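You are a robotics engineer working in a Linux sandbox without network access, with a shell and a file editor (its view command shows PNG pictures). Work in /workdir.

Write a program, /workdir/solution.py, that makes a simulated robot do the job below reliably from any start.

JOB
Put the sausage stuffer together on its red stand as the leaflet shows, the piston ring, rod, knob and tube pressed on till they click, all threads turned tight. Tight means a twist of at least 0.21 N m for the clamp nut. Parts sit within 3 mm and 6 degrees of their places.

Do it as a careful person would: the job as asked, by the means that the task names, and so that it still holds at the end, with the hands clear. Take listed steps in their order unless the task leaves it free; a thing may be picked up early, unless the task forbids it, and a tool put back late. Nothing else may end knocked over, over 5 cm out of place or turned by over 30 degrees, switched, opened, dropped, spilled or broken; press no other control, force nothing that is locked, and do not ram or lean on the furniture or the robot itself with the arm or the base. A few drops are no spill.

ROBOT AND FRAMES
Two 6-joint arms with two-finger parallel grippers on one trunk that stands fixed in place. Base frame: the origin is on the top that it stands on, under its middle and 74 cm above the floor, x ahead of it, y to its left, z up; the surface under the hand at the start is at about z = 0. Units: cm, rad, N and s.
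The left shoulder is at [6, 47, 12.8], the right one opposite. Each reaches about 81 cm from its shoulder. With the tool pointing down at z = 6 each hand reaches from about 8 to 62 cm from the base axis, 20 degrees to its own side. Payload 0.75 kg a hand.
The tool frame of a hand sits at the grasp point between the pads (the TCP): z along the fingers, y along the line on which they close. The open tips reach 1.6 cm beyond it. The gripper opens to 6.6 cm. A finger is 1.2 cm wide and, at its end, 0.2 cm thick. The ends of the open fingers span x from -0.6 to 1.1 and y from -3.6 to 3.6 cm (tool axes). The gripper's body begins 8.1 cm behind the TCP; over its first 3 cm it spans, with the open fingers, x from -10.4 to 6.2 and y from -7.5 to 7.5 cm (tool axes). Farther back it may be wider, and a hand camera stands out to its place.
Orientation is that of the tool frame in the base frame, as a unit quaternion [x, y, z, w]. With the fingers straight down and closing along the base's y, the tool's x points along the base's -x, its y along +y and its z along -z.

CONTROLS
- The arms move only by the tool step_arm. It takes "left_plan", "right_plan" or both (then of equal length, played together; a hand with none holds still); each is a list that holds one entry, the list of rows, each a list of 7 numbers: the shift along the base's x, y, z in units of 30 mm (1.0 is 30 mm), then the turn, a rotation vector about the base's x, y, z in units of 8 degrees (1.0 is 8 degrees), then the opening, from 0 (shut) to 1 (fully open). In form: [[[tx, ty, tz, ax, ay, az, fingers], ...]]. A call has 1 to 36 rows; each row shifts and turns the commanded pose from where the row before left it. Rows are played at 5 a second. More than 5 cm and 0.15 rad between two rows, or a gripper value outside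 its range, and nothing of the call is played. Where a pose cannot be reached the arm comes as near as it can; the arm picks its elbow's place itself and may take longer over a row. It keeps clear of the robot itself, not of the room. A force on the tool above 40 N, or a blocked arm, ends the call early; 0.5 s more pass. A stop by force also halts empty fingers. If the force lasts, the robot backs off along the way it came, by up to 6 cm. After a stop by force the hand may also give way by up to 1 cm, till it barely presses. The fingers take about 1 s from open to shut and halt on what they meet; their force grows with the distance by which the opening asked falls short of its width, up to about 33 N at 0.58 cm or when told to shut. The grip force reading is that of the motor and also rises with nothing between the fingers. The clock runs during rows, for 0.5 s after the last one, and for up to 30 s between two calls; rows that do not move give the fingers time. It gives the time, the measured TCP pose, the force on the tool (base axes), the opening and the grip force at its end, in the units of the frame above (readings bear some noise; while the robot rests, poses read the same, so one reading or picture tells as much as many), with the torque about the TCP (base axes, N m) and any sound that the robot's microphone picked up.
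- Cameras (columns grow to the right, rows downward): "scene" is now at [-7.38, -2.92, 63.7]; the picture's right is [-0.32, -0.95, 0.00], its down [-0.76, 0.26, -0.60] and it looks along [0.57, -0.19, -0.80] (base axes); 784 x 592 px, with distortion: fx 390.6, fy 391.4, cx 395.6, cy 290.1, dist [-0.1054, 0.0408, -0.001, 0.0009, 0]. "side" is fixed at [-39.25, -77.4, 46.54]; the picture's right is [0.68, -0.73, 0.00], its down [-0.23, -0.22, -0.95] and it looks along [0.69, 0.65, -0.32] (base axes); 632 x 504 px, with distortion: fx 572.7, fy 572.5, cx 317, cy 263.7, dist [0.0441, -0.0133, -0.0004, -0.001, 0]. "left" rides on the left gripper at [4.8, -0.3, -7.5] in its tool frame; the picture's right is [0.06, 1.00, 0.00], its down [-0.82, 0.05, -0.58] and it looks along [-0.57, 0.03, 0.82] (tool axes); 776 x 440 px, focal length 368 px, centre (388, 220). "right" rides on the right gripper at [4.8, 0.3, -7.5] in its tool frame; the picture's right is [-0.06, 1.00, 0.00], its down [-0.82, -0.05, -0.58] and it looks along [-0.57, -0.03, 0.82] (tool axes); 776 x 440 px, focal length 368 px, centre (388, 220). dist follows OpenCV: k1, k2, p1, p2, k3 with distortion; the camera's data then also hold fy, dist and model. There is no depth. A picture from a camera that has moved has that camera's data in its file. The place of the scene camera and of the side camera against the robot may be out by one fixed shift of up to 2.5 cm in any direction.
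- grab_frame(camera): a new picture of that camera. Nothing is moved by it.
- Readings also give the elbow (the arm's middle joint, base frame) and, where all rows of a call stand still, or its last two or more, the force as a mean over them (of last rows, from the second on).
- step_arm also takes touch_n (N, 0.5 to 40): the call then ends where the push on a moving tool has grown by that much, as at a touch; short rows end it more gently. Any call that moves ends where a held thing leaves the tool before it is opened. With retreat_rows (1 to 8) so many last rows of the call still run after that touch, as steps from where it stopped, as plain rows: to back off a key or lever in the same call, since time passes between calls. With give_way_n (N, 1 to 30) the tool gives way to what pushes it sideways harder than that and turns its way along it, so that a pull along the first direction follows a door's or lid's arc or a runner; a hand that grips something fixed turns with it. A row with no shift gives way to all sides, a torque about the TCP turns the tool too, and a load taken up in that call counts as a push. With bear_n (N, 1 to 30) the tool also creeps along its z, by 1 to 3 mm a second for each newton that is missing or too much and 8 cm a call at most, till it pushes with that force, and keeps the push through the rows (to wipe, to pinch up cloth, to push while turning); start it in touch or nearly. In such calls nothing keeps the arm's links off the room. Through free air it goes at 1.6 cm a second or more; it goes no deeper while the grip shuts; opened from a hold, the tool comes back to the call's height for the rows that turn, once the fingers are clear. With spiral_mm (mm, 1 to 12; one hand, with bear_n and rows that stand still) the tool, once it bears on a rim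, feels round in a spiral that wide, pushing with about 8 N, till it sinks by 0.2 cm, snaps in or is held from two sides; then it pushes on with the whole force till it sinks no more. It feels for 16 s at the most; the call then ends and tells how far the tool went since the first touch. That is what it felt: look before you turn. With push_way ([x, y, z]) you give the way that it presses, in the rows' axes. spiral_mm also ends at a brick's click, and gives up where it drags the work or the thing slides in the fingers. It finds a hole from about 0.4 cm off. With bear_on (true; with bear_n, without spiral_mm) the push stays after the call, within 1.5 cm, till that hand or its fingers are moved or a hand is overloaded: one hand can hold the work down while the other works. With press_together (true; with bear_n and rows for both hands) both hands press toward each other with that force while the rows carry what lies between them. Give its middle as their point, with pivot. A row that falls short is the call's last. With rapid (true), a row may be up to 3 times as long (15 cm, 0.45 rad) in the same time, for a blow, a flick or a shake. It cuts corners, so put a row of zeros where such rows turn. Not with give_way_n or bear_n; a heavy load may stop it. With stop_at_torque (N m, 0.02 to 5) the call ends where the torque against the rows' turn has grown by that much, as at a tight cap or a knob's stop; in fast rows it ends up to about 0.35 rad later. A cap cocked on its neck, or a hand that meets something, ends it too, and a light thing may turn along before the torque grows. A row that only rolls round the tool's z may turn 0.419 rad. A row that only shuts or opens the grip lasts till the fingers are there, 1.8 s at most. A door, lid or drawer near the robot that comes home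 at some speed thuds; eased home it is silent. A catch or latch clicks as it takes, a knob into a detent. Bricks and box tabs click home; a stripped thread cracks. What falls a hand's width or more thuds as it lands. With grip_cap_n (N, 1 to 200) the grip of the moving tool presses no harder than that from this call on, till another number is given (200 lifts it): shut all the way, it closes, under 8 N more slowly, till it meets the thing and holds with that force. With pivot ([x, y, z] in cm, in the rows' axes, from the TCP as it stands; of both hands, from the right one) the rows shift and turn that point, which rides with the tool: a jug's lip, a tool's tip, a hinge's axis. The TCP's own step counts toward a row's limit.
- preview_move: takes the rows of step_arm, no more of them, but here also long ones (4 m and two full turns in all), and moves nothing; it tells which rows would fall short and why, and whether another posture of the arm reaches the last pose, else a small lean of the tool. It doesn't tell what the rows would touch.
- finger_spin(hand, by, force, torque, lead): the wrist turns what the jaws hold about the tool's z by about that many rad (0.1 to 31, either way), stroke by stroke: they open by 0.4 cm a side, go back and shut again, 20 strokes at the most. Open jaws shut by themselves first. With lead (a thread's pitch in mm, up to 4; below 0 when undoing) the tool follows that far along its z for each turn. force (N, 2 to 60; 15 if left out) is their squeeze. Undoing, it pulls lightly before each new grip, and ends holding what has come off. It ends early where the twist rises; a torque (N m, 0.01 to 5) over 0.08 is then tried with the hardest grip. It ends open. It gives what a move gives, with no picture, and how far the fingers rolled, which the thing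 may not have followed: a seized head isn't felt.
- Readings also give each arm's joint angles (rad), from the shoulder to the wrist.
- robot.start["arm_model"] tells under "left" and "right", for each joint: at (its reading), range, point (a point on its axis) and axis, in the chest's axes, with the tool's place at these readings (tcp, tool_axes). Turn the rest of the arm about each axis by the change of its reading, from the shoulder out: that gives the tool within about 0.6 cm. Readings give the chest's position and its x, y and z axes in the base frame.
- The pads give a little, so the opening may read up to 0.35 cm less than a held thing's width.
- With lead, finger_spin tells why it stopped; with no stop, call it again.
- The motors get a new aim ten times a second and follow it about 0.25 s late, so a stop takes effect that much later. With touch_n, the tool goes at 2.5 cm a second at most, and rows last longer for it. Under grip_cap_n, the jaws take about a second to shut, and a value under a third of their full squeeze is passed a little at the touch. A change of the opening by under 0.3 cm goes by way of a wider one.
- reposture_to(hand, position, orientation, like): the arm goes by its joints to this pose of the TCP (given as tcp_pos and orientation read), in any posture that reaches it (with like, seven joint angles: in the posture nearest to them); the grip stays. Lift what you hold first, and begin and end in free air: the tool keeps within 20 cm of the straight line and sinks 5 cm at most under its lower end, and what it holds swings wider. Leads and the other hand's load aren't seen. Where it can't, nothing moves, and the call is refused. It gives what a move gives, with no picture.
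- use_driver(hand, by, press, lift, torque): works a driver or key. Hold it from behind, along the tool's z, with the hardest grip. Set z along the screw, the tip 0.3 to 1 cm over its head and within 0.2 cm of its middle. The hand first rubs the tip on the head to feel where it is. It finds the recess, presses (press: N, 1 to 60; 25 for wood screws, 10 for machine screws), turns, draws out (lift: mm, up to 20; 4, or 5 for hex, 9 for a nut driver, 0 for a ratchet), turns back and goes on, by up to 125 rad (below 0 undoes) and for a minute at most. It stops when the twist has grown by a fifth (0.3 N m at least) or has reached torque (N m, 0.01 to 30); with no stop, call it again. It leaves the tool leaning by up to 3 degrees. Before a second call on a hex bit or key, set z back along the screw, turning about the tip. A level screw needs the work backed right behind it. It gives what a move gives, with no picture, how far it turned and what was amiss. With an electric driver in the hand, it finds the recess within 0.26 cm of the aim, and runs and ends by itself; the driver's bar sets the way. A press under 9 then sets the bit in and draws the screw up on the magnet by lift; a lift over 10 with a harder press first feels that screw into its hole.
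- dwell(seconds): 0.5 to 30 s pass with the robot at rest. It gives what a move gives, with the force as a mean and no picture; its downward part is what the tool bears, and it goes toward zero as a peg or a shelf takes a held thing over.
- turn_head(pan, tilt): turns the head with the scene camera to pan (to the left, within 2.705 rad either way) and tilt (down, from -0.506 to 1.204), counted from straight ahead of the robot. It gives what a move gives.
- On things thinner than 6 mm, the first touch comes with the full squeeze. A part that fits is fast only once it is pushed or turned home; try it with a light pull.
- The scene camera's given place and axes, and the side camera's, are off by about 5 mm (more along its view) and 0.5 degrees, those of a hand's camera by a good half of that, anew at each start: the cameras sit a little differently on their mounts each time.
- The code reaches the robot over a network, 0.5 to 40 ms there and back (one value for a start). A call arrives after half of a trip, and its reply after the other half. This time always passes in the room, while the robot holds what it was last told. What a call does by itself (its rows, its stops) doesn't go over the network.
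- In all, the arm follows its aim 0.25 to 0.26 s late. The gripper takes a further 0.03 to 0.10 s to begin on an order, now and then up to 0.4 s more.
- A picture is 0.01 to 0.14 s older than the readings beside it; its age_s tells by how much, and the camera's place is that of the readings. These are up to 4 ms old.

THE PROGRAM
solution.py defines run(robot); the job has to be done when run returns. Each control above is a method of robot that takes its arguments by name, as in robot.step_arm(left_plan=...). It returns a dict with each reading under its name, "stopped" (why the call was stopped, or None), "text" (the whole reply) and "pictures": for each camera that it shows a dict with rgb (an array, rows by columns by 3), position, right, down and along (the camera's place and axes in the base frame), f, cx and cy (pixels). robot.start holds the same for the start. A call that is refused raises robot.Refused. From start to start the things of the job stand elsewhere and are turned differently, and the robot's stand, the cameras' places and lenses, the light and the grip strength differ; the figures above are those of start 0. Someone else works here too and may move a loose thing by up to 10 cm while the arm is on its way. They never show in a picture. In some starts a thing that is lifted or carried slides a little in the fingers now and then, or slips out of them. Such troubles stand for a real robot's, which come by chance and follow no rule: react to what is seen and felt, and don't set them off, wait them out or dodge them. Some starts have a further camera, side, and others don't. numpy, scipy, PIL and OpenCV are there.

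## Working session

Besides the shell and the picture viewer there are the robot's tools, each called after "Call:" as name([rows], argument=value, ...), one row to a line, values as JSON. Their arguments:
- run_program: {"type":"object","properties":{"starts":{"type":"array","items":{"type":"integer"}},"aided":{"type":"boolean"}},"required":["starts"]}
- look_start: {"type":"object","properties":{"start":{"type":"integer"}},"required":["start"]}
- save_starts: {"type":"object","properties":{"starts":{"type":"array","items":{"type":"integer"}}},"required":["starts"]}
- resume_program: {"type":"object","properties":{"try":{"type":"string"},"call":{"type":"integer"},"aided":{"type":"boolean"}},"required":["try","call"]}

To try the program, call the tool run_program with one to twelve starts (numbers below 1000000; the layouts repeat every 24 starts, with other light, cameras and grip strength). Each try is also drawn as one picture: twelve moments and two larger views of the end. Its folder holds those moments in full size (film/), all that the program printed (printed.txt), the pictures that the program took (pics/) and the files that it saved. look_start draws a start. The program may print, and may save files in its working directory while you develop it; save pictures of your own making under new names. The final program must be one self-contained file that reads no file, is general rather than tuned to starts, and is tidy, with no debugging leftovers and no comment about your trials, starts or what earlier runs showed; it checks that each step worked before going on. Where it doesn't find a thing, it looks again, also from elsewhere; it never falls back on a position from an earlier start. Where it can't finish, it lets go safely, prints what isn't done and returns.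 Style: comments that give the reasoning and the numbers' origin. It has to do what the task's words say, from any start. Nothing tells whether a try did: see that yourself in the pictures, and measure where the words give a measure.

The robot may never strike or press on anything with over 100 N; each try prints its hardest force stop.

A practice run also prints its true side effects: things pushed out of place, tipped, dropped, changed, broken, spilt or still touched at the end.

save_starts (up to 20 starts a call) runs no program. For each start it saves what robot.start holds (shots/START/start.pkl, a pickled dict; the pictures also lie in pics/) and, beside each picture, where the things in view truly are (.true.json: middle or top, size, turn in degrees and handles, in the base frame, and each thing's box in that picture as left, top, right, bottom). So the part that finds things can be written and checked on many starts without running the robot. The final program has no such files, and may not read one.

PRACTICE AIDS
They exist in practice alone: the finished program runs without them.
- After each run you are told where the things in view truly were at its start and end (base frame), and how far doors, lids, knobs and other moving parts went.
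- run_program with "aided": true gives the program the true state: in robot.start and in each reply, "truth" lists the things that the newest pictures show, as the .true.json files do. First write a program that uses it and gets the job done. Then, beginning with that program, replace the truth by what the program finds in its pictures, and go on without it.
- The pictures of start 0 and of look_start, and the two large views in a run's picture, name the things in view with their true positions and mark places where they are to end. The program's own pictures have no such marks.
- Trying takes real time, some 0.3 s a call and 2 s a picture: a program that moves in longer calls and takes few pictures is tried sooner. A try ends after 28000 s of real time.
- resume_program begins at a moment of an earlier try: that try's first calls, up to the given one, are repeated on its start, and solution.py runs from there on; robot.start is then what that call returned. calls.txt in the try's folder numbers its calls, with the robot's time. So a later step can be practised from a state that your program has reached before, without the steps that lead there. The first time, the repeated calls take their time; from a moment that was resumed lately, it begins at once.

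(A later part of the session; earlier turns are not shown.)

```bash
cd /workdir && cat src/g_job.py | sed -n 1,380p
```

```text
# ---------------------------------------------------------------- the job

# How far along the stand's axis (for the tube, the spout's) a part's underside is when it is home.
SEATS = {"seal": 4.6, "piston": 5.1, "ring": 6.0, "rod": 6.9, "barrel": 5.1, "yoke": 17.6,
         "bush": 17.66, "nut": 18.8, "knob": 20.73, "tube": 5.35}
CLICKING = "ring", "rod", "knob", "tube"

# Where a part can be held: the height on its axis that goes between the pads (0.5 cm from
# the fingertips), its width there, and the opening on the way down.
GRIPS = {
    "seal": [(0.65, 5.98, 6.6)],
    "piston": [(2.6, 2.22, 4.2), (0.45, 5.22, 6.6)],
    "ring": [(0.8, 5.17, 6.6)],
    "rod": [(9.5, 1.2, 3.6)],
    "barrel": [(9.5, 6.0, 6.6)],
    "yoke": [(0.85, 3.9, 5.6)],
    "bush": [(1.8, 3.0, 4.6)],
    "nut": [(1.15, 2.88, 4.4)],
    "knob": [(2.15, 4.35, 6.0)],
    "tube": [(1.0, 3.05, 4.8), (5, 1.7, 3.2), (8, 1.6, 3.2)],
}
# The leans of the fingers against a part's axis (degrees) at which it can be put in: best,
# least and most. The rings go in with the hand upright between the tie rods; the barrel
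# must leave its lower end in view; the tube goes on from the side, below the yoke.
LEANS = dict.fromkeys(GRIPS, (0, -50, 50)) | {
    "seal": (0, -5, 5), "ring": (0, -5, 5), "barrel": (20, 15, 60), "tube": (-55, -70, -50)}

# A part that slips goes down by up to 3 cm at once. Only these are long enough to stay held.
SLIP = {"rod": 3, "barrel": 3}

# Views of the stand for calibration, chosen so that every joint takes several angles:
# heading (from the direction in which the arm reaches), lean, sideways lean, TCP height.
STAND_VIEWS = [(0, 0, 0, 28), (0, 15, 0, 36), (0, 25, 0, 27), (0, 10, -25, 27), (-60, 10, 0, 27),
               (-100, -10, 0, 27), (-50, 0, 25, 27), (50, 15, 0, 27), (100, -10, 0, 27), (60, 0, -25, 27)]
# One picture shows some 25 cm of the table, so these cover what the arm reaches: the middle
# first, then the fringe, where a dropped part may roll.
TABLE_SPOTS = [(22, -40), (42, -42), (44, -4), (20, -4), (8, -24), (52, -24), (34, -56), (28, 16)]

# The least share of a part's outline that has to lie on edges for it to count as seen.
# The clear barrel gives 0.55, the others 0.6 to 1, and an empty place up to 0.4.
SEEN = 0.47
# The twist to read at a tight nut is the 0.21 N m asked for and up to 0.1 of friction in the
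# wrist. More is tried for, but the fingers slip at 0.35 to 0.6, by the strength of the grip.
ENOUGH_TWIST, TWIST = 0.33, 0.4
THREAD, PITCH = 0.75, 0.125  # how far above its seat a nut meets the thread, and the thread's pitch
ROUND_NUT = 4.6  # the opening at which turning fingers clear both the nut and the bush by 0.9 cm


def bearing(way):
    return np.degrees(np.arctan2(way[1], way[0]))


def kind_of(name):
    return name.split()[0]


def lean_of(held):
    return np.degrees(np.arctan2(-held[0, 2], -held[2, 2]))


def grasps(kind):
    """The ways to hold a part, the handiest first, as (cost, its pose in the tool frame, grip).
    Parts go to the pads' middle, 0.3 cm off the tool's axis; nuts go on the axis."""
    (best, least, most), ways = LEANS[kind], []
    pad, body = shifted(0 if kind == "nut" else 0.3, 0, TIP - 0.5), part_points(kind)
    for (k, grip), lean in itertools.product(enumerate(GRIPS[kind]), range(-135, 136, 5)):
        x, y, z = put(pad @ inv(shifted(z=grip[0]) @ downward(90, lean)), body).T
        if z.min() < -7 or (kind != "yoke" and (np.abs(y) > grip[2] / 2)[(z < TIP) & (np.abs(x) < 1.5)].any()):
            continue  # the part would meet the palm, or a wider stretch of it the fingers
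        beyond = max(least - lean, lean - most, 0)
        cost = 0.2 * k + (2.5 + 0.01 * beyond if beyond else 0.04 * abs(lean - best))
        ways += [(cost, pad @ inv(shifted(z=grip[0]) @ downward(heading, lean)), grip)
                 for heading in range(0, 360, 180 if kind == "yoke" else 15)]
    return sorted(ways, key=lambda way: way[0])


class Job:
    def __init__(self, robot):
        self.robot, self.room = robot, Room()
        self.arm = Arm(robot, "right", self.room)
        self.home = self.arm.q
        self.parts = {}  # name -> pose, loose or fitted, but not while held
        self.last_seen = {}  # name -> place, of parts that have gone from there
        self.pictures = []  # of the table, before anything is moved
        # The part in the hand: (name, pose in the tool frame), that pose as it was gripped,
        # the pictures of it since, and the opening that frees it.
        self.held, self.gripped, self.views, self.opening = None, None, [], None
        self.wants_regrip = False
        self.clicked = set()
        self.failed_grasps = []  # tool poses, since the last one that worked

    @property
    def stand(self):
        return self.arm.calibration.stand

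    def note(self, name, T):
        """Record where a part is, or with None that it isn't where it was."""
        if name in self.parts:
            self.last_seen[name] = self.parts.pop(name)[:2, 3]
        self.room.posts.pop(name, None)
        if T is not None:
            self.parts[name], self.room.posts[name] = T, part_posts(kind_of(name), T)

    def bodies(self, but=()):
        bodies = {name: (SOLIDS[kind_of(name)], T) for name, T in self.parts.items()}
        bodies["stand"] = SOLIDS["stand"], self.stand
        if self.held:
            bodies[self.held[0]] = SOLIDS[kind_of(self.held[0])], self.arm.pose @ self.held[1]
        return [body for name, body in bodies.items() if name not in but]

    # ------------------------------------------------------------ looking round

    def view_of(self, point, turn, height):
        """Tool pose at this height from which `point` shows above the fingers in the picture."""
        camera = turn @ self.arm.mount
        ray = camera[:3, :3] @ [0, -0.2, 1]
        return shifted(*(point - ray * (point[2] - height - camera[2, 3]) / ray[2] - camera[:3, 3])) @ turn

    def overhead(self, point, turn):
        """A picture of `point` from well above, the camera turned by `turn` degrees from the
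        arm's way. It comes in a list, which is empty if the arm can't get there."""
        arm = self.arm
        heading = bearing(point - arm.model.points[0]) + turn
        for lean, height in itertools.product((0, 15, 30, 45), (20, 26, 32)):
            q = arm.model.solve(self.view_of(point, downward(heading, lean), height))
            if q is not None and self.room.arm_gap(arm.model, q, hand_points(arm.OPEN)) > 2:
                arm.travel(q, opening=arm.OPEN)
                return [arm.look()]
        return []

    def spot_from_head(self):
        """The head camera's picture and the stand's rough pose in it; the head turns if need be."""
        for pan in None, -0.6, 0, -0.3:
            if pan is not None:
                self.robot.turn_head(pan=pan, tilt=0.85)
            scene = Picture(self.robot.grab_frame(camera="scene")["pictures"]["scene"])
            scene.table = table_hue([scene])
            if (stand := find_stand(scene)) is not None:
                return scene, stand
        raise Stuck("the stand is nowhere to be seen")

    def calibrate(self):
        arm, frames, readings = self.arm, [], []
        scene, stand = self.spot_from_head()
        # The stand is known to 3 cm so far and the tall loose parts not at all: stay above them.
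        self.room.posts["unknown"] = [(*stand[:2, 3], 40, TIE_ROD_TOP)]
        for heading, lean, sideways, height in STAND_VIEWS:
            turn = downward(bearing(stand[:3, 3] - arm.model.points[0]) + heading, lean) @ turned(x=-sideways)
            q = arm.model.solve(self.view_of(put(stand, 6 * UP), turn, height))
            if q is not None:
                arm.travel(q, opening=arm.OPEN)
                frames.append(arm.frame())
                readings.append(arm.q)
        arm.calibration = Calibration(arm.model, measure_mount(frames, arm.mount, arm.width), stand, [3, 3, 0.2])
        mount = arm.calibration.mount
        pictures = [Picture(f, arm.calibration.camera(q), mount, arm.width) for f, q in zip(frames, readings)]
        arm.table = table_hue(pictures)
        for picture in pictures:
            picture.table = arm.table
        if arm.calibration.begin(pictures, readings) < 0.55:  # a right fit confirms about 0.8
            raise Stuck("the arm could not be calibrated on the stand")
        self.room.add_stand(self.stand)
        T = fit([scene], SOLIDS["stand"], spot_stand(scene, self.stand), spread(1.5, 0.5), (), (6, 4, 3, 2, 2))[0]
        scene.camera = self.stand @ inv(T) @ scene.camera
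        self.pictures = [*pictures, scene]

    def free_cells(self):
        """Cells in which a loose part can lie: not in the robot, the stand, another part or the leaflet."""
        free = CELLS[:, 0] < self.room.leaflet_foot
        for name, posts in self.room.posts.items():
            if name not in ("clutter", "unknown", "hunted"):
                for x, y, radius, _ in posts:
                    free &= np.hypot(CELLS[:, 0] - x, CELLS[:, 1] - y) > radius - 0.5
        return free

    def accept(self, name, found, merit):
        """Note the best of these candidates for a part, if it has more than this merit."""
        self.note(name, max([(merit, None), *found], key=lambda candidate: candidate[0])[1])
        return name in self.parts

    def hunt(self, name):
        """Find a part that isn't where it was: round there, on the stand if it can have fallen
        on that, then all over the table. A plain rest on the table is the likelier, and the more
        pictures show nothing better, the fainter a likeness is followed up."""
        kind, pictures, seat = kind_of(name), [], self.place(name)[:3, 3]
        spots = [np.r_[spot, 0] for spot in [self.last_seen.get(name), *TABLE_SPOTS] if spot is not None]
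        if norm((spots[0] - seat)[:2]) < 12:
            spots.insert(1, seat)
        self.room.posts["hunted"] = [(*spots[0][:2], 13, 2 * middle_of(kind)[2, 3]), (*seat[:2], 8, seat[2] + 5)]
        rests = resting(kind) + laid_out(kind) * (kind in ("seal", "ring", "rod"))
        on_stand = put(self.stand, grid(span(5, 0.8), span(8, 0.8), seat[2] + np.arange(0, 5, 0.8)))
        least = 0.25 if kind in ("rod", "barrel") else 0.4  # these two have little colour of their own
        for spot in spots:
            new = [picture for turn in (0, 70, -70) for picture in self.overhead(spot, turn)]
            if not new:
                continue
            pictures += new
            found = search(pictures, kind, rests, self.free_cells(), self.bodies())
            if not self.accept(name, found, 0.55):
                places = np.vstack([on_stand, grid(spot[0] + span(16, 0.8), spot[1] + span(16, 0.8), [0.7, 1.5, 2.5, 3.5])])
                found += search_askew(new, kind, places[places[:, 0] < self.room.leaflet_foot], self.bodies())
            if self.accept(name, found, max(0.5 - 0.025 * len(pictures), least)):
                del self.room.posts["hunted"]
                return
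        raise Stuck(f"the {name} is nowhere to be seen")

    def survey(self):
        """Find the leaflet's foot, the parts (the plainest first), and what else covers the table."""
        def bare_table():
            like, weight = plan_view(self.pictures, "table", 0)
            return (like * (weight > 0)).max(0) > 0.3, weight.sum(0) > 0.2

        behind = bare_table()[0][:, np.abs(CELLS_Y - self.stand[1, 3]) < 14].mean(1) < 0.3
        self.room.leaflet_foot = min(CELLS_X[behind & (CELLS_X > self.stand[0, 3] + 7)], default=np.inf) - 0.6
        for spot in TABLE_SPOTS[:4]:
            self.pictures += self.overhead(np.r_[spot, 0], 0)
        names = "barrel", "yoke", "tube", "seal", "ring", "rod", "piston", "knob", "bush", "nut 1", "nut 2"
        for name in [name for name in names if name not in self.parts]:
            kind = kind_of(name)
            self.accept(name, search(self.pictures, kind, laid_out(kind), self.free_cells(), self.bodies()), 0.33)
        for name in [name for name in names if name not in self.parts]:
            self.hunt(name)
        bare, seen = bare_table()
        free = cv2.erode(self.free_cells().reshape(bare.shape).astype(np.uint8), np.ones((7, 7), np.uint8))
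        self.room.posts["clutter"] = [(CELLS_X[2 * i], CELLS_Y[2 * j], 0.3, CLUTTER_TOP)
                                      for i, j in np.argwhere(((free > 0) & ~bare & seen)[::2, ::2])]
        self.pictures = []
        del self.room.posts["unknown"]

    # ------------------------------------------------------------ picking

    def rise(self, name, tool):
        """How far above this tool pose the fingertips are well clear of the part."""
        return 2.5 + self.room.posts[name][0][3] - put(tool, TIP * UP)[2]

    def plan_grasp(self, name):
        """The best way to hold a part where it lies: handy, and well clear of everything."""
        arm, kind, best = self.arm, kind_of(name), (np.inf,)
        poses = [self.parts[name]]
        if kind in SYMMETRIC and abs(poses[0][2, 2]) < 0.5:  # lying, so either end can be its top
            poses.append(poses[0] @ middle_of(kind) @ turned(y=180) @ inv(middle_of(kind)))
        on_rack = put(poses[0], part_points(kind))[:, 2].min() > 0.5
        for (cost, held, grip), T in itertools.product(grasps(kind), poses):
            tool, points = T @ inv(held), hand_points(grip[2])
            sunk = max(-put(tool, points)[:, 2].min(), 0)  # a part that lies low is gripped that much higher
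            tool = shifted(z=sunk) @ tool
            cost += 2 * abs(tool[2, 1]) + 3 * sunk + 2 * sum(
                norm(twist_to(tool, failed) / [2, 2, 2, 0.5, 0.5, 0.5]) < 1 for failed in self.failed_grasps)
            if cost >= best[0] or abs(tool[2, 1]) > 0.3 or sunk > 0.55:
                continue
            q = arm.model.solve(tool)
            clear = max(self.rise(name, tool) + 1, CLUTTER_TOP + 3)
            if q is None or arm.model.solve(shifted(z=clear) @ tool, q) is None:
                continue
            gap = self.room.arm_gap(arm.model, q, points, (name, "clutter"))
            soft = gap if on_rack else self.room.arm_gap(arm.model, q, points, (name,))
            cost += 3 * max(0, 1.5 - gap) ** 2 + 0.7 * np.clip(0.8 - soft, 0, 1.5) + 0.1 * abs(q[5])
            if gap > 0.3 and cost < best[0]:
                best = cost, T, inv(tool) @ T, grip
        if len(best) == 1:
            self.note(name, None)  # it may have been seen wrongly
            raise Stuck(f"the {name} can't be reached")
        return best[1:]

    def sight_loose(self, name, guess):
        """A last look at a part before it is gripped: as it was thought to rest, or else tipped.
        One picture overstates an error in depth about twofold, so half of that is taken back."""
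        picture = self.arm.look()
        for tilt, least in (0.3, SEEN), (5, SEEN + 0.15):
            T, share = seek(picture, SOLIDS[kind_of(name)], guess, spread([0.45, 0.45, 0.2], [tilt, tilt, 3]), self.bodies())
            if share > least:
                ray = (T - picture.camera)[:3, 3]
                return pose(0.5 * ray * (guess - T)[2, 3] / ray[2]) @ T
        raise Stuck(f"the {name} has been moved")

    def pick(self, name, lift=2.5):
        arm = self.arm
        T, held, (z, width, opening) = self.plan_grasp(name)
        self.failed_grasps.append(T @ inv(held))
        rise = self.rise(name, T @ inv(held))
        arm.travel(arm.model.solve(shifted(z=rise) @ T @ inv(held)), opening=opening)
        # Till it is in the hand, any mishap means that the part has to be looked for again.
        self.note(name, None)
        T = self.sight_loose(name, T)
        for _ in range(3):  # one descent in twenty ends too far off for a low rim
            arm.settle(shifted(z=rise - 2) @ T @ inv(held), -UP, 0.12)
            arm.move(T @ inv(held), 0.6)
            if norm(twist_to(T @ inv(held), arm.pose)[:3]) < 0.25:
                break
        arm.grip(0)
        if abs(arm.width - width + 0.15) > 0.45:  # the pads give by about 0.15 cm
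            arm.grip(opening)
            raise Stuck(f"the {name} could not be gripped")
        held = inv(arm.pose) @ T
        held[1, 3] -= put(held, z * UP)[1]  # the jaws centre it
        self.held, self.gripped, self.views, self.opening = (name, held), held, [], opening
        self.failed_grasps = []
        arm.withdraw(lift * UP)

    def plan_rest(self):
        """A free place on the table for the held part, from which it can be picked up as needed:
        the tube lying, the others as upright as the hand allows, their top towards the arm."""
        arm, held, kind = self.arm, self.steered, kind_of(self.held[0])
        points, body, shoulder = hand_points(self.opening), part_points(kind), arm.model.points[0]
        spots = grid(np.arange(12, 46, 2), np.arange(-42, 6, 2), [0])
        spots = spots[np.argsort(np.abs(norm(spots - shoulder, axis=1) - 42))]  # the handiest reach
        rests = laid_out(kind) * (kind == "tube") + [turned(y=tilt) for tilt in range(0, 130, 10)]
        for rest, margin in itertools.product(rests, (4, 2.5, 1.5)):
            rest = min((rest @ turned(z=spin) for spin in range(0, 360, 3)), key=lambda R: (R @ inv(held))[2, 2])
            rest = shifted(z=-put(rest, np.vstack([body, put(inv(held), points[len(HAND_BODY):])]))[:, 2].min()) @ rest
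            room = min(margin, put(rest @ inv(held), HAND_BODY)[:, 2].min() - 0.2)
            if room < 0.5:
                continue
            for spot, turn in itertools.product(spots, (180, 135, 225, 90, 270, 0)):
                T = shifted(*spot) @ turned(z=bearing(spot - shoulder) + turn) @ rest
                if self.room.gap(put(T, body)) < 0.5 * margin + 1:
                    continue
                low, high = (arm.model.solve(shifted(z=z) @ T @ inv(held)) for z in (0, 4))
                if low is not None and high is not None and self.room.arm_gap(arm.model, low, points) > room:
                    return T
        return None

    def lay_down(self):
        """Put the held part on the table, if the way it is held allows that."""
        name, arm, T = self.held[0], self.arm, self.plan_rest()
        if T is not None:
            self.carry_to(shifted(z=4) @ T)
            self.measure_held(arm.look())
            arm.move(T @ inv(self.steered), 0.6, free=False)
            arm.grip(self.opening)
            self.held = None
            self.note(name, T)
            arm.withdraw(self.rise(name, arm.pose) * UP)
            if name != "tube" and T[2, 2] < 0.99:  # it has toppled, one way or the other
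                self.note(name, None)

    # ------------------------------------------------------------ steering a held part

    @property
    def steered(self):
        """The held part's pose in the tool frame. A ring that has tipped between the pads is taken
        as level: it rights itself as it lands, while a leaning hand would meet the tie rods."""
        name, held = self.held
        if name not in ("seal", "ring"):
            return held
        middle = pose((held @ middle_of(name))[:3, 3])
        return middle @ turned(y=-lean_of(held)) @ inv(middle) @ held

    def measure_held(self, picture):
        """Measure how the part lies in the fingers. It stays put in the pictures while what is
        behind it changes, so all of them are fitted together. Only if that clearly fails is it
        taken to have slid or slipped, or else to have tipped about the line between the pads."""
        (name, held), tool = self.held, self.arm.pose
        solids, others = SOLIDS[kind_of(name)], self.bodies([name])
        # A short part's tilt hardly shows; it is known better from how it stood on the table.
        tilt = 1 if name in ("rod", "barrel", "yoke", "tube") else 0.15

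        def doubt(shift, turn):
            A = carry(put(tool, TIP * UP), (tool @ held)[:3, 3])
            return A @ spread(shift, turn, tool) @ A.T

        def sought(tip, down):
            wide = doubt([0.35, 0.06, 0.45], [tilt, tip, 1.5]) + spread([0, 0, 0.3 * down], 0)
            return seek(picture, solids, shifted(z=-0.8 * down) @ tool @ held, wide, others)

        for view in self.views:
            view.camera = picture.camera
        self.views.append(picture)
        T = fit(self.views, solids, tool @ self.gripped, doubt([0.12, 0.05, 0.15], [tilt, tilt, 1]),
                others, (10, 6, 4, 3, 2, 2), tool @ held)[0]
        share = picture.evidence(solids, T, others, 2)[2]
        slid = max((sought(tilt, down) for down in {0, SLIP.get(name, 0)}), key=lambda found: found[1])
        for loose, better in slid, sought(8, 0):
            # A long part's sides match wherever it is along them, so its slip shows less.
            if better > share + (0.06 if name in SLIP else 0.14):
                T, share, self.gripped, self.views = loose, better, inv(tool) @ loose, [picture]
        self.held = name, inv(tool) @ T

    def sight_stand(self, picture):
        """The shift from where the model has the stand to where this picture shows it."""
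```

```bash
cd /workdir && cat src/g_job.py | sed -n 380,729p; cat src/h_run.py
```

```text
        """The shift from where the model has the stand to where this picture shows it."""
        doubt = self.arm.calibration.play(self.arm.q, self.stand[:3, 3], 0.001)
        T = fit([picture], SOLIDS["stand"], self.stand, doubt, self.bodies(["stand"]), (6, 4, 3, 2, 2))[0]
        return T @ inv(self.stand)

    def room_at(self, goal, hover):
        """The hand's gap when the part is at its goal, and the joints there. There is none if the
        part leans too far in the fingers, or the arm doesn't reach from `hover` cm before the goal.
        The fingertips are meant to be close."""
        arm, points, (name, held) = self.arm, hand_points(self.opening), self.held
        _, least, most = LEANS[kind_of(name)]
        q = arm.model.solve(goal @ inv(self.steered)) if least - 10 < lean_of(held) < most + 10 else None
        if q is None or arm.model.solve(goal @ shifted(z=hover) @ inv(self.steered), q) is None:
            return -np.inf, None
        between_fingers = [] if name == "tube" else ["rod", "barrel"]
        return self.room.arm_gap(arm.model, q, points[points[:, 2] < -2], ["clutter", *between_fingers]), q

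    def carry_to(self, T):
        """Carry the held part to T, with room below for it to slip wherever the reach allows."""
        name, held = self.held
        body, slip = part_points(kind_of(name)), SLIP.get(name, 0)
        loads = [put(held, np.vstack([body, body - down * UP])) for down in (slip, slip / 2)] if slip else []
        self.arm.travel(self.arm.model.solve(T @ inv(self.steered)), [*loads, put(held, body)])

    def bring(self, target, hover, release=None):
        """Carry the held part to `hover` cm before its target, turned about its axis so that the
        hand has most room there. Returns the target so turned."""
        name, best = self.held[0], (np.inf, None)
        self.measure_held(self.arm.look())
        if release and release < self.arm.width:
            raise BadGrip(f"the {name} is held by its wide end")
        self.opening = release or self.opening
        for turn in (0, 180) if name == "yoke" else range(0, 360, 3):
            place = target @ turned(z=turn)
            gap, q = self.room_at(place, hover + 1)
            if gap > 0.3:
                cost = max(0, 1.5 - gap) ** 2 + 0.1 * abs(q[5]) + 2 * (place @ inv(self.steered))[2, 2]
                best = min(best, (cost, place), key=lambda option: option[0])
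        if best[1] is None:
            raise BadGrip(f"the {name} needs another grip")
        self.carry_to(best[1] @ shifted(z=hover))
        self.arm.heard = ""
        return best[1]

    def observe(self, place, onto=None):
        """Measure the held part, the stand, and the loose part that it goes `onto`, from here.
        Returns the goal to steer the part to."""
        picture = self.arm.look()
        self.measure_held(picture)
        if onto and self.check(onto, picture):
            place[:2, 3] = self.parts[onto][:2, 3]
        if self.room_at(place, 0)[0] < 0.05:
            raise Stuck(f"the {self.held[0]} has shifted in the fingers")
        return self.sight_stand(picture) @ place

    def height(self, goal):
        return (inv(goal) @ self.arm.pose @ self.steered)[2, 3]

    def lower(self, goal, height, pace=0.4):
        """Aim the part at this height before its goal. Returns the height that it comes to."""
        self.arm.move(goal @ shifted(z=height) @ inv(self.steered), pace, free=False)
        return self.height(goal)

    def line_up(self, goal, height):
        held = self.steered
        self.arm.settle(goal @ shifted(z=height) @ inv(held), -goal[:3, 2], 0.055, held[:3, 3])

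    def rub(self, goal, height):
        """Bear on a rim and circle. Friction holds the part back, so its circle is a small one."""
        k = np.arange(17)
        circle = 0.3 * np.sin(k * np.pi / 16) * np.array([np.cos(0.9 * k), np.sin(0.9 * k)])
        path = [self.arm.model.solve(goal @ shifted(x, y, height) @ inv(self.steered), self.arm.q) for x, y in circle.T]
        self.arm.follow([q for q in path if q is not None], 1.5, free=False)
        return self.height(goal)

    def enter(self, place, gate, onto=None, tries=12):
        """Get the part past a rim that it meets `gate` cm before its place. If it lands on the
        rim, rub it about; then lift it, measure again and try ever farther to the sides.
        A loose part that it goes `onto` would be dragged by rubbing. That part is half hidden
        by now, so it is measured again only when it may have been pushed aside."""
        passed = max(gate - 0.52, 0.38)  # a snap fit begins to bind at 0.25
        for k in range(tries):
            aside = 0.035 * np.sqrt(max(k - 1, 0)) * np.array([np.cos(2.4 * k), np.sin(2.4 * k)])
            goal = self.observe(place, onto if k % 3 == 2 else None) @ shifted(*aside)
            self.line_up(goal, gate + 0.4)
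            height = self.lower(goal, gate - 0.85)
            if height > passed and not onto:
                height = self.rub(goal, gate - 0.85)
            if height < passed or "snap" in self.arm.heard:
                return goal
            self.lower(goal, gate + 1)
        raise BadGrip(f"the {self.held[0]} doesn't go in")

    def seat(self, goal):
        """Set the part down on its seat, with a push of about 5 N, and of 10 if it stays short."""
        if self.lower(goal, -0.3) > 0.2 and self.lower(goal, -0.7) > 0.3:
            raise BadGrip(f"the {self.held[0]} doesn't go home")

    def press(self, goal):
        """Push the part home till it clicks, with 30 N at the most. The arm gives 10 to 20 N
        for each cm of overtravel."""
        arm = self.arm
        for depth in np.arange(0.2, 2.1, 0.3):
            if "snap" in arm.heard or arm.force @ goal[:3, 2] > 30:
                break
            self.lower(goal, -depth)
        if "snap" not in arm.heard:
            self.lower(goal, 2.5)
            raise Stuck(f"the {self.held[0]} doesn't click")
        self.clicked.add(self.held[0])

    def let_go(self, T, back=4, way=UP):
        """Leave the part at T, draw back and check it. Returns the picture."""
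        arm, name = self.arm, self.held[0]
        arm.grip(self.opening)
        self.held = None
        self.note(name, T)
        arm.withdraw(back * way)
        try:
            return self.confirm(name)
        except Stuck:
            self.note(name, None)
            raise

    def confirm(self, name, doubt=0.15):
        """A picture that shows a fitted part in its place: from here, or else from above."""
        for turn in None, 0, 70, -70:
            for picture in [self.arm.look()] if turn is None else self.overhead(self.parts[name][:3, 3], turn):
                if self.check(name, picture, doubt):
                    return picture
        raise Stuck(f"the {name} isn't in its place")

    def check(self, name, picture, doubt=0.15):
        """Whether the picture shows a fitted part in its place. Its record is set right."""
        fix = self.sight_stand(picture)
        T, share = seek(picture, SOLIDS[kind_of(name)], fix @ self.parts[name],
                        spread([doubt, doubt, 0.05], 0.3), self.bodies([name]))
        if share > SEEN:
            self.note(name, inv(fix) @ T)
        return share > SEEN

    # ------------------------------------------------------------ the leaflet's steps
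    # A gate is the height above its seat at which a part meets a rim, and follows from the outlines.

    def place(self, name, over=None):
        """Where a part belongs on the stand, or at that height in line with the part `over`."""
        side = {"nut 1": -1, "nut 2": 1}.get(name, 0)
        axis = {"tube": SPOUT, "yoke": turned(z=90)}.get(name, shifted(y=side * TIE_ROD_Y))
        T = self.stand @ axis @ shifted(z=SEATS[kind_of(name)])
        if over:
            T[:2, 3] = self.parts[over][:2, 3]
        return T

    def is_home(self, name):
        """Whether a part that had to be looked for has turned up in its place."""
        T = inv(self.place(name)) @ self.parts[name]
        square = T[2, 2] > 0.99 and (name != "yoke" or abs(T[0, 0]) > 0.99)
        down = -0.3 < T[2, 3] < 0.3 + THREAD * (kind_of(name) == "nut")
        return square and down and norm(T[:2, 3]) < 0.7 and (name in self.clicked or name not in CLICKING)

    def fit_seal(self):
        """The cup has no room for fingers beside the seal, so it is let in from the rim."""
        place = self.bring(self.place("seal"), 4.5)
        goal = self.observe(place)
        self.line_up(goal, 2.2)
        self.lower(goal, 1.75)
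        self.let_go(place)

    def fit_piston(self):
        place = self.bring(self.place("piston"), 4, 3.4)
        goal = self.observe(place)
        self.line_up(goal, 0.6)
        self.seat(goal)
        self.let_go(place)

    def fit_ring(self):
        place = self.bring(self.place("ring", "piston"), 4, 5.6)
        self.press(self.enter(place, 0.76, "piston"))
        self.check("piston", self.let_go(place))

    def fit_rod(self):
        place = self.bring(self.place("rod", "piston"), 5.5, 3)
        goal = self.enter(place, 1.55, "piston")
        self.lower(goal, 0)
        self.press(goal)
        self.let_go(place)

    def centre_piston(self):
        """The barrel has 1 mm of play round the piston and 2.5 mm in the cup, so the piston has
        to be in the cup's middle. The rod serves as a handle to set it there."""
        for tries_left in range(4, -1, -1):
            self.confirm("piston", doubt=0.3)
            for name in "ring", "rod":
                self.note(name, self.place(name, "piston"))
            if norm(twist_to(self.stand, self.parts["piston"])[:2]) < 0.15 or not tries_left:
                return
            try:
                self.pick("rod", 0.4)
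                goal = self.observe(self.place("rod"))
                self.line_up(goal, 0.4)
                self.seat(goal)
            finally:
                if self.held:
                    self.note("piston", self.place("piston"))
                    self.let_go(self.place("rod"))

    def fit_barrel(self):
        """A landing on the ring drags the piston aside, so it isn't tried for long."""
        place = self.bring(self.place("barrel", "piston"), 18.5)
        goal = self.observe(place)
        self.lower(goal, 12, 1.5)
        self.arm.move(goal @ shifted(z=3.5) @ inv(self.steered))
        self.seat(self.enter(place, 1.6, "piston", tries=2))
        self.let_go(place, 9)

    def fit_yoke(self):
        """It passes the push rod, the tie rods' ends, and the shoulders below their threads."""
        place = self.bring(self.place("yoke"), 6.2, 5)
        goal = self.observe(place)
        self.line_up(goal, 4.7)
        self.lower(goal, 3.8)
        self.enter(place, 3.16)
        self.seat(self.enter(place, 1.2))
        self.check("rod", self.let_go(place, 6))

    def fit_bush(self):
        """It goes over the rod first, and then takes the rod along to the yoke's hole."""
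        place = self.bring(self.place("bush", "rod"), 6.2, 4)
        self.lower(self.enter(place, 4.2, "rod"), 1.9)
        place = pose(self.place("bush", "yoke")[:3, 3], place[:3, :3])
        self.seat(self.enter(place, 1.14))
        self.check("rod", self.let_go(place, 5))

    def fit_nut(self):
        """It slips over the tie rod's end and comes to rest where the thread begins."""
        place = self.bring(self.place(self.held[0]), 4.5, 3.8)
        self.lower(self.enter(place, 1.96), THREAD)
        self.let_go(place @ shifted(z=THREAD))

    def fit_knob(self):
        place = self.bring(self.place("knob", "rod"), 4, 5.4)
        self.press(self.enter(place, 1.17, "rod"))
        self.let_go(place)

    def fit_tube(self):
        place = self.bring(self.place("tube"), 3.2)
        self.press(self.enter(place, 1.2))
        self.let_go(place, 5, -self.arm.pose[:3, 2])

    def mount(self, name):
        if self.held and self.wants_regrip:
            self.lay_down()
        if not self.held:
            if name not in self.parts:
                self.hunt(name)
            if self.is_home(name):
                return
            if name == "barrel":
                self.centre_piston()
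            self.pick(name, 5 if name == "rod" else 2.5)  # the rod stands deep in its block
        getattr(self, "fit_" + kind_of(name))()

    # ------------------------------------------------------------ the nuts' threads

    def upright(self, nut, wrist):
        """Joints for the upright hand round a nut at this point, with the last joint at `wrist`."""
        q = self.arm.model.solve(shifted(*nut) @ shifted(z=0.6 + TIP) @ downward(0))
        if q is None:
            raise Stuck("a nut is out of reach")
        return np.r_[q[:5], wrist]

    def sight_nut(self, name):
        """Look at a nut from above. Returns the point to steer to, and its height above its seat."""
        arm = self.arm
        arm.grip(ROUND_NUT)
        arm.travel(self.upright(self.parts[name][:3, 3] + 3 * UP, arm.q[5]))
        picture = arm.look()
        fix = self.sight_stand(picture)
        T, share = seek(picture, SOLIDS["nut"], fix @ self.parts[name], spread([0.05, 0.05, 0.3], 0.2), self.bodies([name]))
        if share < SEEN:
            raise Stuck(f"{name} isn't on its tie rod")
        self.note(name, inv(fix) @ T)
        return T[:3, 3], self.parts[name][2, 3] - SEATS["nut"]

    def stroke(self, nut, angle, step, torque):
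        """Wind the open hand back, grip the nut and turn it. False if the twist ended the stroke.
        Slipping fingers push the hand aside and rolling lets it creep, so it is centred twice."""
        arm = self.arm

        def centre():
            arm.settle(arm.model.true(self.upright(nut + 0.15 * UP, arm.q[5])), -UP, 0.2)

        arm.grip(ROUND_NUT)
        centre()
        arm.grip(ROUND_NUT)
        arm.roll(2.8 - angle - arm.aim[5], 0.4)  # the wrist ends at 3.1 rad
        centre()
        arm.grip(0)
        if not 2.5 < arm.width < 3.1:
            raise Stuck("the fingers missed a nut")
        arm.move(shifted(z=-0.15) @ arm.pose, free=False)
        return arm.roll(angle, step, stop_at_torque=torque)

    def run_down(self, name):
        """Spin a nut down till it is just above the yoke, so that the yoke stays level."""
        nut, height = self.sight_nut(name)
        advance = PITCH * 5.6 / (2 * np.pi)
        for k in range(round((min(height, 0.8) - 0.15) / advance)):
            if not self.stroke(nut - k * advance * UP, 5.6, 0.4, 0.15):
                break
        if self.sight_nut(name)[1] > 0.55:
            raise Stuck(f"{name} hasn't gone down its thread")

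    def tighten(self, name):
        """Turn a nut till the twist rises, and on in small steps till it is enough."""
        arm, nut, twist = self.arm, self.sight_nut(name)[0], 0
        for _ in range(8):
            if twist < ENOUGH_TWIST and not self.stroke(nut, 4, 0.12, 0.3):
                for _ in range(6):
                    if twist < TWIST:
                        arm.roll(0.035, 0.04)
                        twist = max(twist, arm.twist)
        if self.sight_nut(name)[1] > 0.5 or twist < ENOUGH_TWIST:
            raise Stuck(f"{name} doesn't come tight")

    # ------------------------------------------------------------ mishaps

    def leave(self):
        """Put down what is held, and take the open hand back to where it began."""
        if self.held:
            self.lay_down()
        self.arm.travel(self.home, opening=self.arm.OPEN)
        self.held = None

    def attempt(self, step, *args):
        """Try a step till it works. A part that keeps failing gets a fresh grip."""
        for k in range(10):
            try:
                getattr(self, step)(*args)
                return True
            except Stuck as trouble:
                print(f"{' '.join((step, *args))}: {trouble}")
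                self.wants_regrip = isinstance(trouble, BadGrip) or k % 2 == 1
                if isinstance(trouble, Dropped):
                    if self.held:
                        self.last_seen[self.held[0]] = (self.arm.pose @ self.held[1])[:2, 3]
                    self.held, self.arm.opening = None, self.opening
        return False


# One nut alone only rocks the yoke on the barrel, so the first to be tightened is taken twice.
STEPS = [("calibrate",), ("survey",),
         *[("mount", name) for name in ("seal", "piston", "ring", "rod", "barrel", "yoke", "bush")],
         *[(step, name) for name in ("nut 1", "nut 2") for step in ("mount", "run_down")],
         *[("tighten", name) for name in ("nut 2", "nut 1", "nut 2")],
         ("mount", "knob"), ("mount", "tube")]


def run(robot):
    job = Job(robot)
    left = list(itertools.dropwhile(lambda step: job.attempt(*step), STEPS))
    if not job.attempt("leave"):
        left.append(("leave",))
    print("Not done: " + ", ".join(map(" ".join, left)) if left else "The stuffer is together.")
```

```bash
cd /workdir && cat src/f_arm.py src/e_room.py
```

```text
# ---------------------------------------------------------------- moving

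class Stuck(Exception):
    """An attempt that can't be finished."""


class Dropped(Stuck):
    """The part has left the fingers."""


class BadGrip(Stuck):
    """The part can't be fitted the way it is held."""


class Arm:
    """One arm, commanded in true poses.

    Friction and sag make each joint stop short of its aim, so the aim is set ahead of the
    wanted angle. What this model misses is followed, from move to move, by a Kalman filter.
    """

    # In rad, fitted to some hundred moves: friction, its growth with the load, and the sag.
    FRICTION = np.array([2, 9.5, 8.5, 3, 5, 4]) * 1e-3
    FRICTION_BY_LOAD = np.array([0, 3.7, 0, 0, 0, 0]) * 1e-3
    SAG_BY_LOAD = np.array([0, -8, -3.7, 0, 0, 0]) * 1e-3
    SCATTER = 0.003
    OPEN = 6.6

    def __init__(self, robot, side, room):
        self.robot, self.side, self.room = robot, side, room
        self.model = Kinematics(robot.start["arm_model"][side], np.array(robot.start["chest position"]))
        self.opening = self.OPEN  # as asked; `width` is as read
        self.way = np.zeros(6)  # the direction in which each joint last moved
        self.heard = ""  # all sounds since this was last cleared
        self.read(robot.start)
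        self.start_over()
        self.mount = inv(self.read_pose) @ Picture(robot.start["pictures"][side]).camera
        self.calibration = self.table = None

    def start_over(self):
        """The robot has taken the measured pose as its command, with the sag made up for."""
        sag = self.SAG_BY_LOAD * self.model.load(self.q)
        self.aim, self.miss_doubt = self.q.copy(), spread(0.2, 0.4)
        self.miss = -np.linalg.solve(self.to_joints(self.q), sag)

    def read(self, reply):
        """Take the joint angles (good to 0.5 mrad) sharpened by the TCP's reading (0.1 mm, 1 mrad)."""
        self.reply, self.width = reply, reply[self.side + "_gripper_width"]
        self.force, self.twist = np.array(reply[self.side + "_force"]), reply[self.side + "_ft_torque"][2]
        *axis, w = reply[self.side + "_orientation"]
        self.read_pose = pose(reply[self.side + "_tcp_pos"], rot(unit(np.array(axis)) * 2 * np.arctan2(norm(axis), w)))
        q = np.array(reply[self.side + "_joint angles"])[JOINTS]
        T, J = self.model.jacobian(q)
        weighted = J.T / np.repeat([0.012, 0.001], 3) ** 2
        self.q = q + np.linalg.solve(weighted @ J + np.eye(6) / 0.0005 ** 2, weighted @ twist_to(self.read_pose, T))

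    @property
    def pose(self):
        return self.model.true(self.q)

    def frame(self):
        return self.robot.grab_frame(camera=self.side)["pictures"][self.side]

    def look(self):
        mount = self.calibration.mount
        picture = Picture(self.frame(), self.pose @ mount, mount, self.width)
        picture.table = self.table
        return picture

    def play(self, twists, **options):
        """Play twists of the commanded pose as rows. False if the stop that was asked for came."""
        rows = [[*(t[:3] / 3), *(np.degrees(t[3:]) / 8), self.opening / self.OPEN] for t in twists]
        for first in range(0, len(rows), 36):
            try:
                self.read(self.robot.step_arm(**{self.side + "_plan": [rows[first:first + 36]]}, **options))
            except self.robot.Refused as refusal:
                raise Stuck(f"a move was refused: {refusal}") from None
            why, self.heard = self.reply["stopped"], self.heard + str(self.reply.get("heard", ""))
            if why or "commanded pose is now" in self.reply["text"]:
                self.start_over()
            if (why and "left the tool" in why) or (self.opening == 0 and self.width < 0.3):
                raise Dropped("there is nothing between the fingers")
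            if why and ("passed its limit" in why or not options):
                raise Stuck("the arm ran into something")
            if why:
                return False
        return True

    def send(self, aims):
        """Go through joint aims, one to a row where a row's limits (5 cm, 0.15 rad) allow."""
        twists, last = [], self.model.forward(self.aim)[0]
        for aim in aims:
            T = self.model.forward(aim)[0]
            step = twist_to(T, last)
            n = int(max(norm(step[:3]) / 4.9, norm(step[3:]) / 0.147)) + 1
            twists += [step / n] * n
            last, self.aim = T, aim
        self.play(twists)

    def to_joints(self, q):
        """Matrix from `miss` (a shift along the base's axes, a turn about the tool's) to joint angles."""
        T, J = self.model.jacobian(q)
        G = inv(J)
        return np.c_[G[:, :3], G[:, 3:] @ T[:3, :3]]

    def ahead(self, q, way):
        """The aim at which joints that move in these directions come to rest at q."""
        load = self.model.load(q)
        friction = self.FRICTION + self.FRICTION_BY_LOAD * np.abs(load)
        return q + way * friction + self.SAG_BY_LOAD * load + self.to_joints(q) @ self.miss

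    def learn(self, moved, travel):
        """Update `miss` from the joints that have just moved freely. It drifts by about
        3 mrad a joint for each radian of travel."""
        G = self.to_joints(self.q)
        self.miss_doubt += inv(G) @ np.diag(0.003 ** 2 * (travel + 0.05)) @ inv(G).T
        H, error = G[moved], np.clip(self.aim - self.ahead(self.q, self.way), -0.015, 0.015)[moved]
        gain = self.miss_doubt @ H.T @ inv(H @ self.miss_doubt @ H.T + self.SCATTER ** 2 * np.eye(len(H)))
        self.miss += gain @ error
        self.miss_doubt -= gain @ H @ self.miss_doubt

    def follow(self, path, pace, free=True):
        """Go through joint vectors at `pace` cm a row. `free`: nothing is touched on the way."""
        aims, aim, first, wanted, run = [], self.aim, self.q, self.q, np.zeros(6)
        for start, end in zip([self.q, *path], path):
            move = self.model.jacobian((start + end) / 2)[1] @ (end - start)
            n = int(max(norm(move[:3]) / pace, norm(move[3:]) / min(0.13, 0.06 * pace))) + 1
            for q in np.linspace(start, end, n + 1)[1:]:
                # A joint is thrown into reverse only for more than an encoder's step.
                step = q - wanted
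                moves = (step * self.way > 0) | (np.abs(step) > 0.0015)
                run = np.where(moves, step + run * (run * step > 0), run)
                self.way, wanted = np.where(moves, np.sign(step), self.way), np.where(moves, q, wanted)
                aim = np.where(moves, self.ahead(q, self.way), aim)
                aims.append(aim)
        self.send(aims)
        if free:
            self.learn(np.abs(run) > 0.012, np.abs(self.q - first))

    def move(self, goal, pace=1.5, free=True, partly=False):
        """Go along the straight line to a pose, or with `partly` as far as it is in reach."""
        start, path = self.pose, [self.q]
        move = twist_to(goal, start)
        n = int(max(norm(move[:3]) / pace, norm(move[3:]) / 0.1)) + 1
        while len(path) <= n and (q := self.model.solve(nudge(start, move * len(path) / n), path[-1])) is not None:
            path.append(q)
        if len(path) <= n and not partly:
            raise Stuck("a pose is out of reach")
        self.follow(path[1:], 1.01 * pace, free)

    def withdraw(self, shift):
        self.move(pose(shift) @ self.pose, 0.9, partly=True)

    def settle(self, goal, way, tolerance, point=(0, 0, 0)):
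        """Come to `goal` ready to go on along `way`, with the tool's `point` within the tolerance
        of that line and 2 mm along it. Joints stick and then jump, so a correction takes a
        run-up of 12 mrad, and each move still scatters by 0.6 mm: it is repeated till one is good."""
        self.move(goal)
        q, miss = self.model.solve(goal, self.q), self.miss.copy()
        if q is None:
            raise Stuck("a pose is out of reach")
        rate = np.linalg.solve(self.model.jacobian(q)[1], np.r_[way, 0, 0, 0])
        for _ in range(10):
            error = put(goal, point) - put(self.pose, point)
            if norm(np.cross(error, way)) < tolerance and abs(error @ way) < 0.2:
                break
            if norm((self.miss - miss)[:3]) > 0.7:  # the model is never that far out
                self.miss = miss
                raise Stuck("something is in the hand's way")
            self.way = np.where(rate > 0, 1, -1)
            back = self.ahead(q - self.way * np.maximum(0.4 * np.abs(rate), 0.012), -self.way)
            self.send([back, back, self.ahead(q, self.way), self.ahead(q, self.way)])
            self.learn(self.way != 0, np.zeros(6))

    def grip(self, opening):
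        """Move the fingers. The aim goes to the middle of the joints' friction first, so that
        the arm neither presses nor creeps when it is shaken."""
        self.opening, self.way = float(np.clip(opening, 0, self.OPEN)), np.zeros(6)
        self.send([self.ahead(self.q, self.way)] * 2)

    def roll(self, angle, step, **options):
        """Turn the last joint alone, by `step` rad a row."""
        axis = self.model.forward(self.aim)[0][:3, :3] @ rot(-self.miss[3:]) @ UP
        self.aim = self.aim + angle * np.eye(6)[5]
        self.miss[3:] = rot(-angle * UP) @ self.miss[3:]
        n = int(abs(angle) / step) + 1
        return self.play([np.r_[0, 0, 0, axis * angle / n]] * n, **options)

    def column(self, q):
        """Postures straight above this one, every 3 cm, as far as the arm reaches."""
        nodes, T = [q], self.model.true(q)
        while len(nodes) < 10 and (q := self.model.solve(shifted(z=3 * len(nodes)) @ T, q)) is not None:
            nodes.append(q)
        return nodes

    def route(self, ups, downs, free):
        """The shortest way up one column, across by free postures and down the other (A*).
        Across, the joints move evenly, if need be by way of postures scattered round the columns."""
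        def length(a, b):
            return norm((b - a) * [40, 40, 30, 10, 15, 5], axis=-1)  # cm that a radian moves the hand

        dice = np.random.default_rng(0)
        vias = [q for q in dice.choice(ups + downs, 400) + dice.normal(0, 0.3, (400, 6)) if self.model.allows(q)]
        nodes = np.array(downs + ups + vias)
        toll = np.r_[3 * np.arange(len(downs)), 3 * np.arange(len(ups)), [12] * len(vias)]
        todo, rest = {k for k, q in enumerate(nodes) if free(q)}, length(nodes, downs[0])
        queue = [(toll[k] + rest[k], toll[k], [k]) for k in sorted(todo) if 0 <= k - len(downs) < len(ups)]
        heapq.heapify(queue)
        rest[:len(downs)] = 0
        for _ in range(4000 if min(todo, default=np.inf) < len(downs) else 0):
            if not queue:
                break
            _, cost, way = heapq.heappop(queue)
            a, b = nodes[way[-2:][0]], nodes[way[-1]]
            if way[-1] not in todo or not all(map(free, np.linspace(a, b, int(length(a, b) / 1.5) + 2))):
                continue
            if way[-1] < len(downs):
                # Doubled corners give the lagging arm time to reach them.
                return ups[1:way[0] - len(downs)] + list(np.repeat(nodes[way], 2, axis=0)) + downs[:way[-1]][::-1]
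            todo.remove(way[-1])
            costs = cost + length(b, nodes) + toll
            for k in todo:
                heapq.heappush(queue, (costs[k] + rest[k], costs[k], way + [k]))
        return None

    def travel(self, q_goal, loads=(np.zeros((0, 3)),), opening=None):
        """Go by a clear way, with the first of `loads` (points in the tool frame) for which there
        is one. On the move the arm strays by up to 1 cm, so narrow ways are taken slowly, and a
        narrow end from rest."""
        def gap(q):
            return self.room.arm_gap(self.model, q, points, ["clutter"])

        def free(q):
            return gap(q) > margin and put(self.model.true(q), points)[:, 2].min() > CLUTTER_TOP + margin

        for load, margin in itertools.product(loads, (1.5, 1.0, 0.5)):
            points = np.vstack([hand_points(max(self.width, opening or 0)), load])
            if path := self.route(self.column(self.q), self.column(q_goal), free):
                break
        else:
            raise Stuck("there is no clear way for the arm")
        end = []
        while gap(path[-1]) <= margin:
            end.insert(0, path.pop())
        self.opening = opening or self.opening
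        self.follow(path, margin * (1.7 if len(load) else 2.3))
        if end:
            self.settle(self.model.true(path[-1]), -UP, 0.15)
            self.follow(end, 1.0)


# ---------------------------------------------------------------- keeping clear

def box_points(low, high):
    """Points on a box's faces, close enough that a tie rod can't pass far between them."""
    points = grid(*(np.linspace(a, b, int((b - a) / 1.2) + 2) for a, b in zip(low, high)))
    return points[(np.isclose(points, low) | np.isclose(points, high)).any(1)]


# The gripper behind its fingers, in the tool frame, as measured with the other hand's camera:
# rail, its tapered plate, motor, the unused camera with its strut, the hand camera, the wrist.
HAND_BODY = np.vstack([box_points(*box) for box in [
    ((-2.4, -7.5, -10.7), (2.4, 7.5, -8.1)),
    *[((0.15 * y - 3.5, -y, -10.7), (3.5 - 0.15 * y, y, -10.3)) for y in (1, 2.5, 3.5, 5)],
    ((-2.5, -1.8, -14), (2.5, 1.8, -10.7)), ((-10.4, -2.1, -14.5), (-5, 2.1, -10.2)),
    ((-5, -1, -13), (-2.5, 1, -10.5)), ((3.5, -1.2, -9.5), (6.2, 1.2, -6.8)),
    ((-2.7, -2.7, -20), (2.7, 2.7, -14))]])
# One finger in slices: z, its reach along x, and along y beyond half the opening.
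FINGER = np.vstack([grid(np.linspace(x0, x1, 5), np.linspace(y0, y1, 3), [z]) for z, x0, x1, y0, y1 in [
    (1.6, -0.3, 0.85, 0, 0.2), (0.6, -0.6, 1.1, 0.1, 0.55), (-0.5, -0.95, 1.3, 0.2, 1.0),
    (-2, -1.5, 1.7, 0.35, 1.6), (-3.5, -2.0, 2.3, 0.5, 2.3), (-5, -2.6, 3.0, 0.6, 2.8),
    (-6.5, -2.6, 3.0, 0.3, 2.8), (-8, -2, 2, 0.3, 2.8)]])
# The forearm's underside, as (along it from the wrist, sideways, down): motors, then the tube.
FOREARM = [grid(np.arange(-2, 12, 1.2), span(4.4, 1.1), [2.3]), grid(np.arange(11.5, 28, 1.2), span(2.2, 1.1), [1.7])]
TIP = 1.6  # the fingertips' reach beyond the TCP
CLUTTER_TOP = 4  # the height of the rack and of the other kit's parts


def hand_points(opening):
    finger = FINGER + [0, opening / 2, 0]
    return np.vstack([HAND_BODY, finger, finger * [1, -1, 1]])


def part_points(kind):
    return np.vstack([s.edges(100 * np.ones(3))[0][::3] for s in SOLIDS[kind]])


def part_posts(kind, T):
    """Upright cylinders (x, y, radius, top) that enclose a part."""
    points = put(T, part_points(kind))
    if kind == "yoke":
        spine, radius = put(T, grid(span(5.6, 1.4), [0], [0])), 2.15
    elif abs(T[2, 2]) < 0.9:
        spine = put(T, np.linspace(0, 2, 8)[:, None] * middle_of(kind)[:3, 3])
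        radius = SOLIDS[kind][0].outline[:, 0].max()
    else:
        spine, radius = T[None, :3, 3], norm(points[:, :2] - T[:2, 3], axis=1).max()
    return [(x, y, radius, points[:, 2].max()) for x, y, _ in spine]


class Room:
    """What the arms must keep clear of: upright cylinders by name, and the leaning leaflet."""

    LEAFLET_LEAN, LEAFLET_TOP = 0.58, 26.5  # cm back for each cm up, and its height

    def __init__(self):
        self.leaflet_foot = np.inf
        # The head's pole, and each arm's base plate and shoulder.
        self.posts = {"robot": [(0, 0, 5.5, 10), (-2, 0, 4, 70)]
                      + [(6, y, r, top) for y in (-47, 47) for r, top in ((11, 2.5), (6.8, 18))]}

    def add_stand(self, T):
        posts = [(0, 0, 3.6, 6.4), (-4.2, 0, 1.55, 4.55), (-5.6, 0, 1.1, 4.1)]
        posts += [(x, y, 1.9, 0.9) for x in span(3.4, 3.4) for y in span(6, 3)]
        ties = [(0, y, 0.4, TIE_ROD_TOP) for y in (-TIE_ROD_Y, TIE_ROD_Y)]
        for name, local in ("stand", posts), ("tie rods", ties):
            self.posts[name] = [(*put(T, [x, y, 0])[:2], r, top) for x, y, r, top in local]

    def gap(self, points, without=()):
        """The least distance from the points to anything but the table and the named things."""
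        posts = np.array([p for name, group in self.posts.items() if name not in without for p in group])
        low, high = points.min(0) - 5, points.max(0) + 5
        posts = posts[(posts[:, 3] > low[2]) & ((posts[:, :2] + posts[:, 2:3] > low[:2])
                                                & (posts[:, :2] - posts[:, 2:3] < high[:2])).all(1)]
        x, y, z = points.T[:, :, None]
        to_posts = np.maximum(np.hypot(x - posts[:, 0], y - posts[:, 1]) - posts[:, 2], z - posts[:, 3])
        before = (self.leaflet_foot + self.LEAFLET_LEAN * z - x) / np.hypot(1, self.LEAFLET_LEAN)
        return min(to_posts.min(initial=5), np.maximum(before, z - self.LEAFLET_TOP).min())

    def arm_gap(self, kinematics, q, points, without=()):
        """The same for an arm: its forearm, and `points` that ride with its tool."""
        T, axes, joints = kinematics.forward(kinematics.bent(q))
        forearm = np.vstack([joints[4] + local @ [-axes[3], side, np.cross(side, axes[3])]
                             for local, side in zip(FOREARM, (axes[4], axes[2]))])
        return min(self.gap(put(T, points), without), self.gap(forearm, without),
                   put(T, HAND_BODY)[:, 2].min())


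def downward(heading, lean=0.0):
    """Tool pose with the fingers down. Its camera looks along `heading` (degrees from x),
    and the fingers lean that way by `lean`, about the line on which they close."""
    return turned(z=heading) @ turned(y=180 - lean)
```

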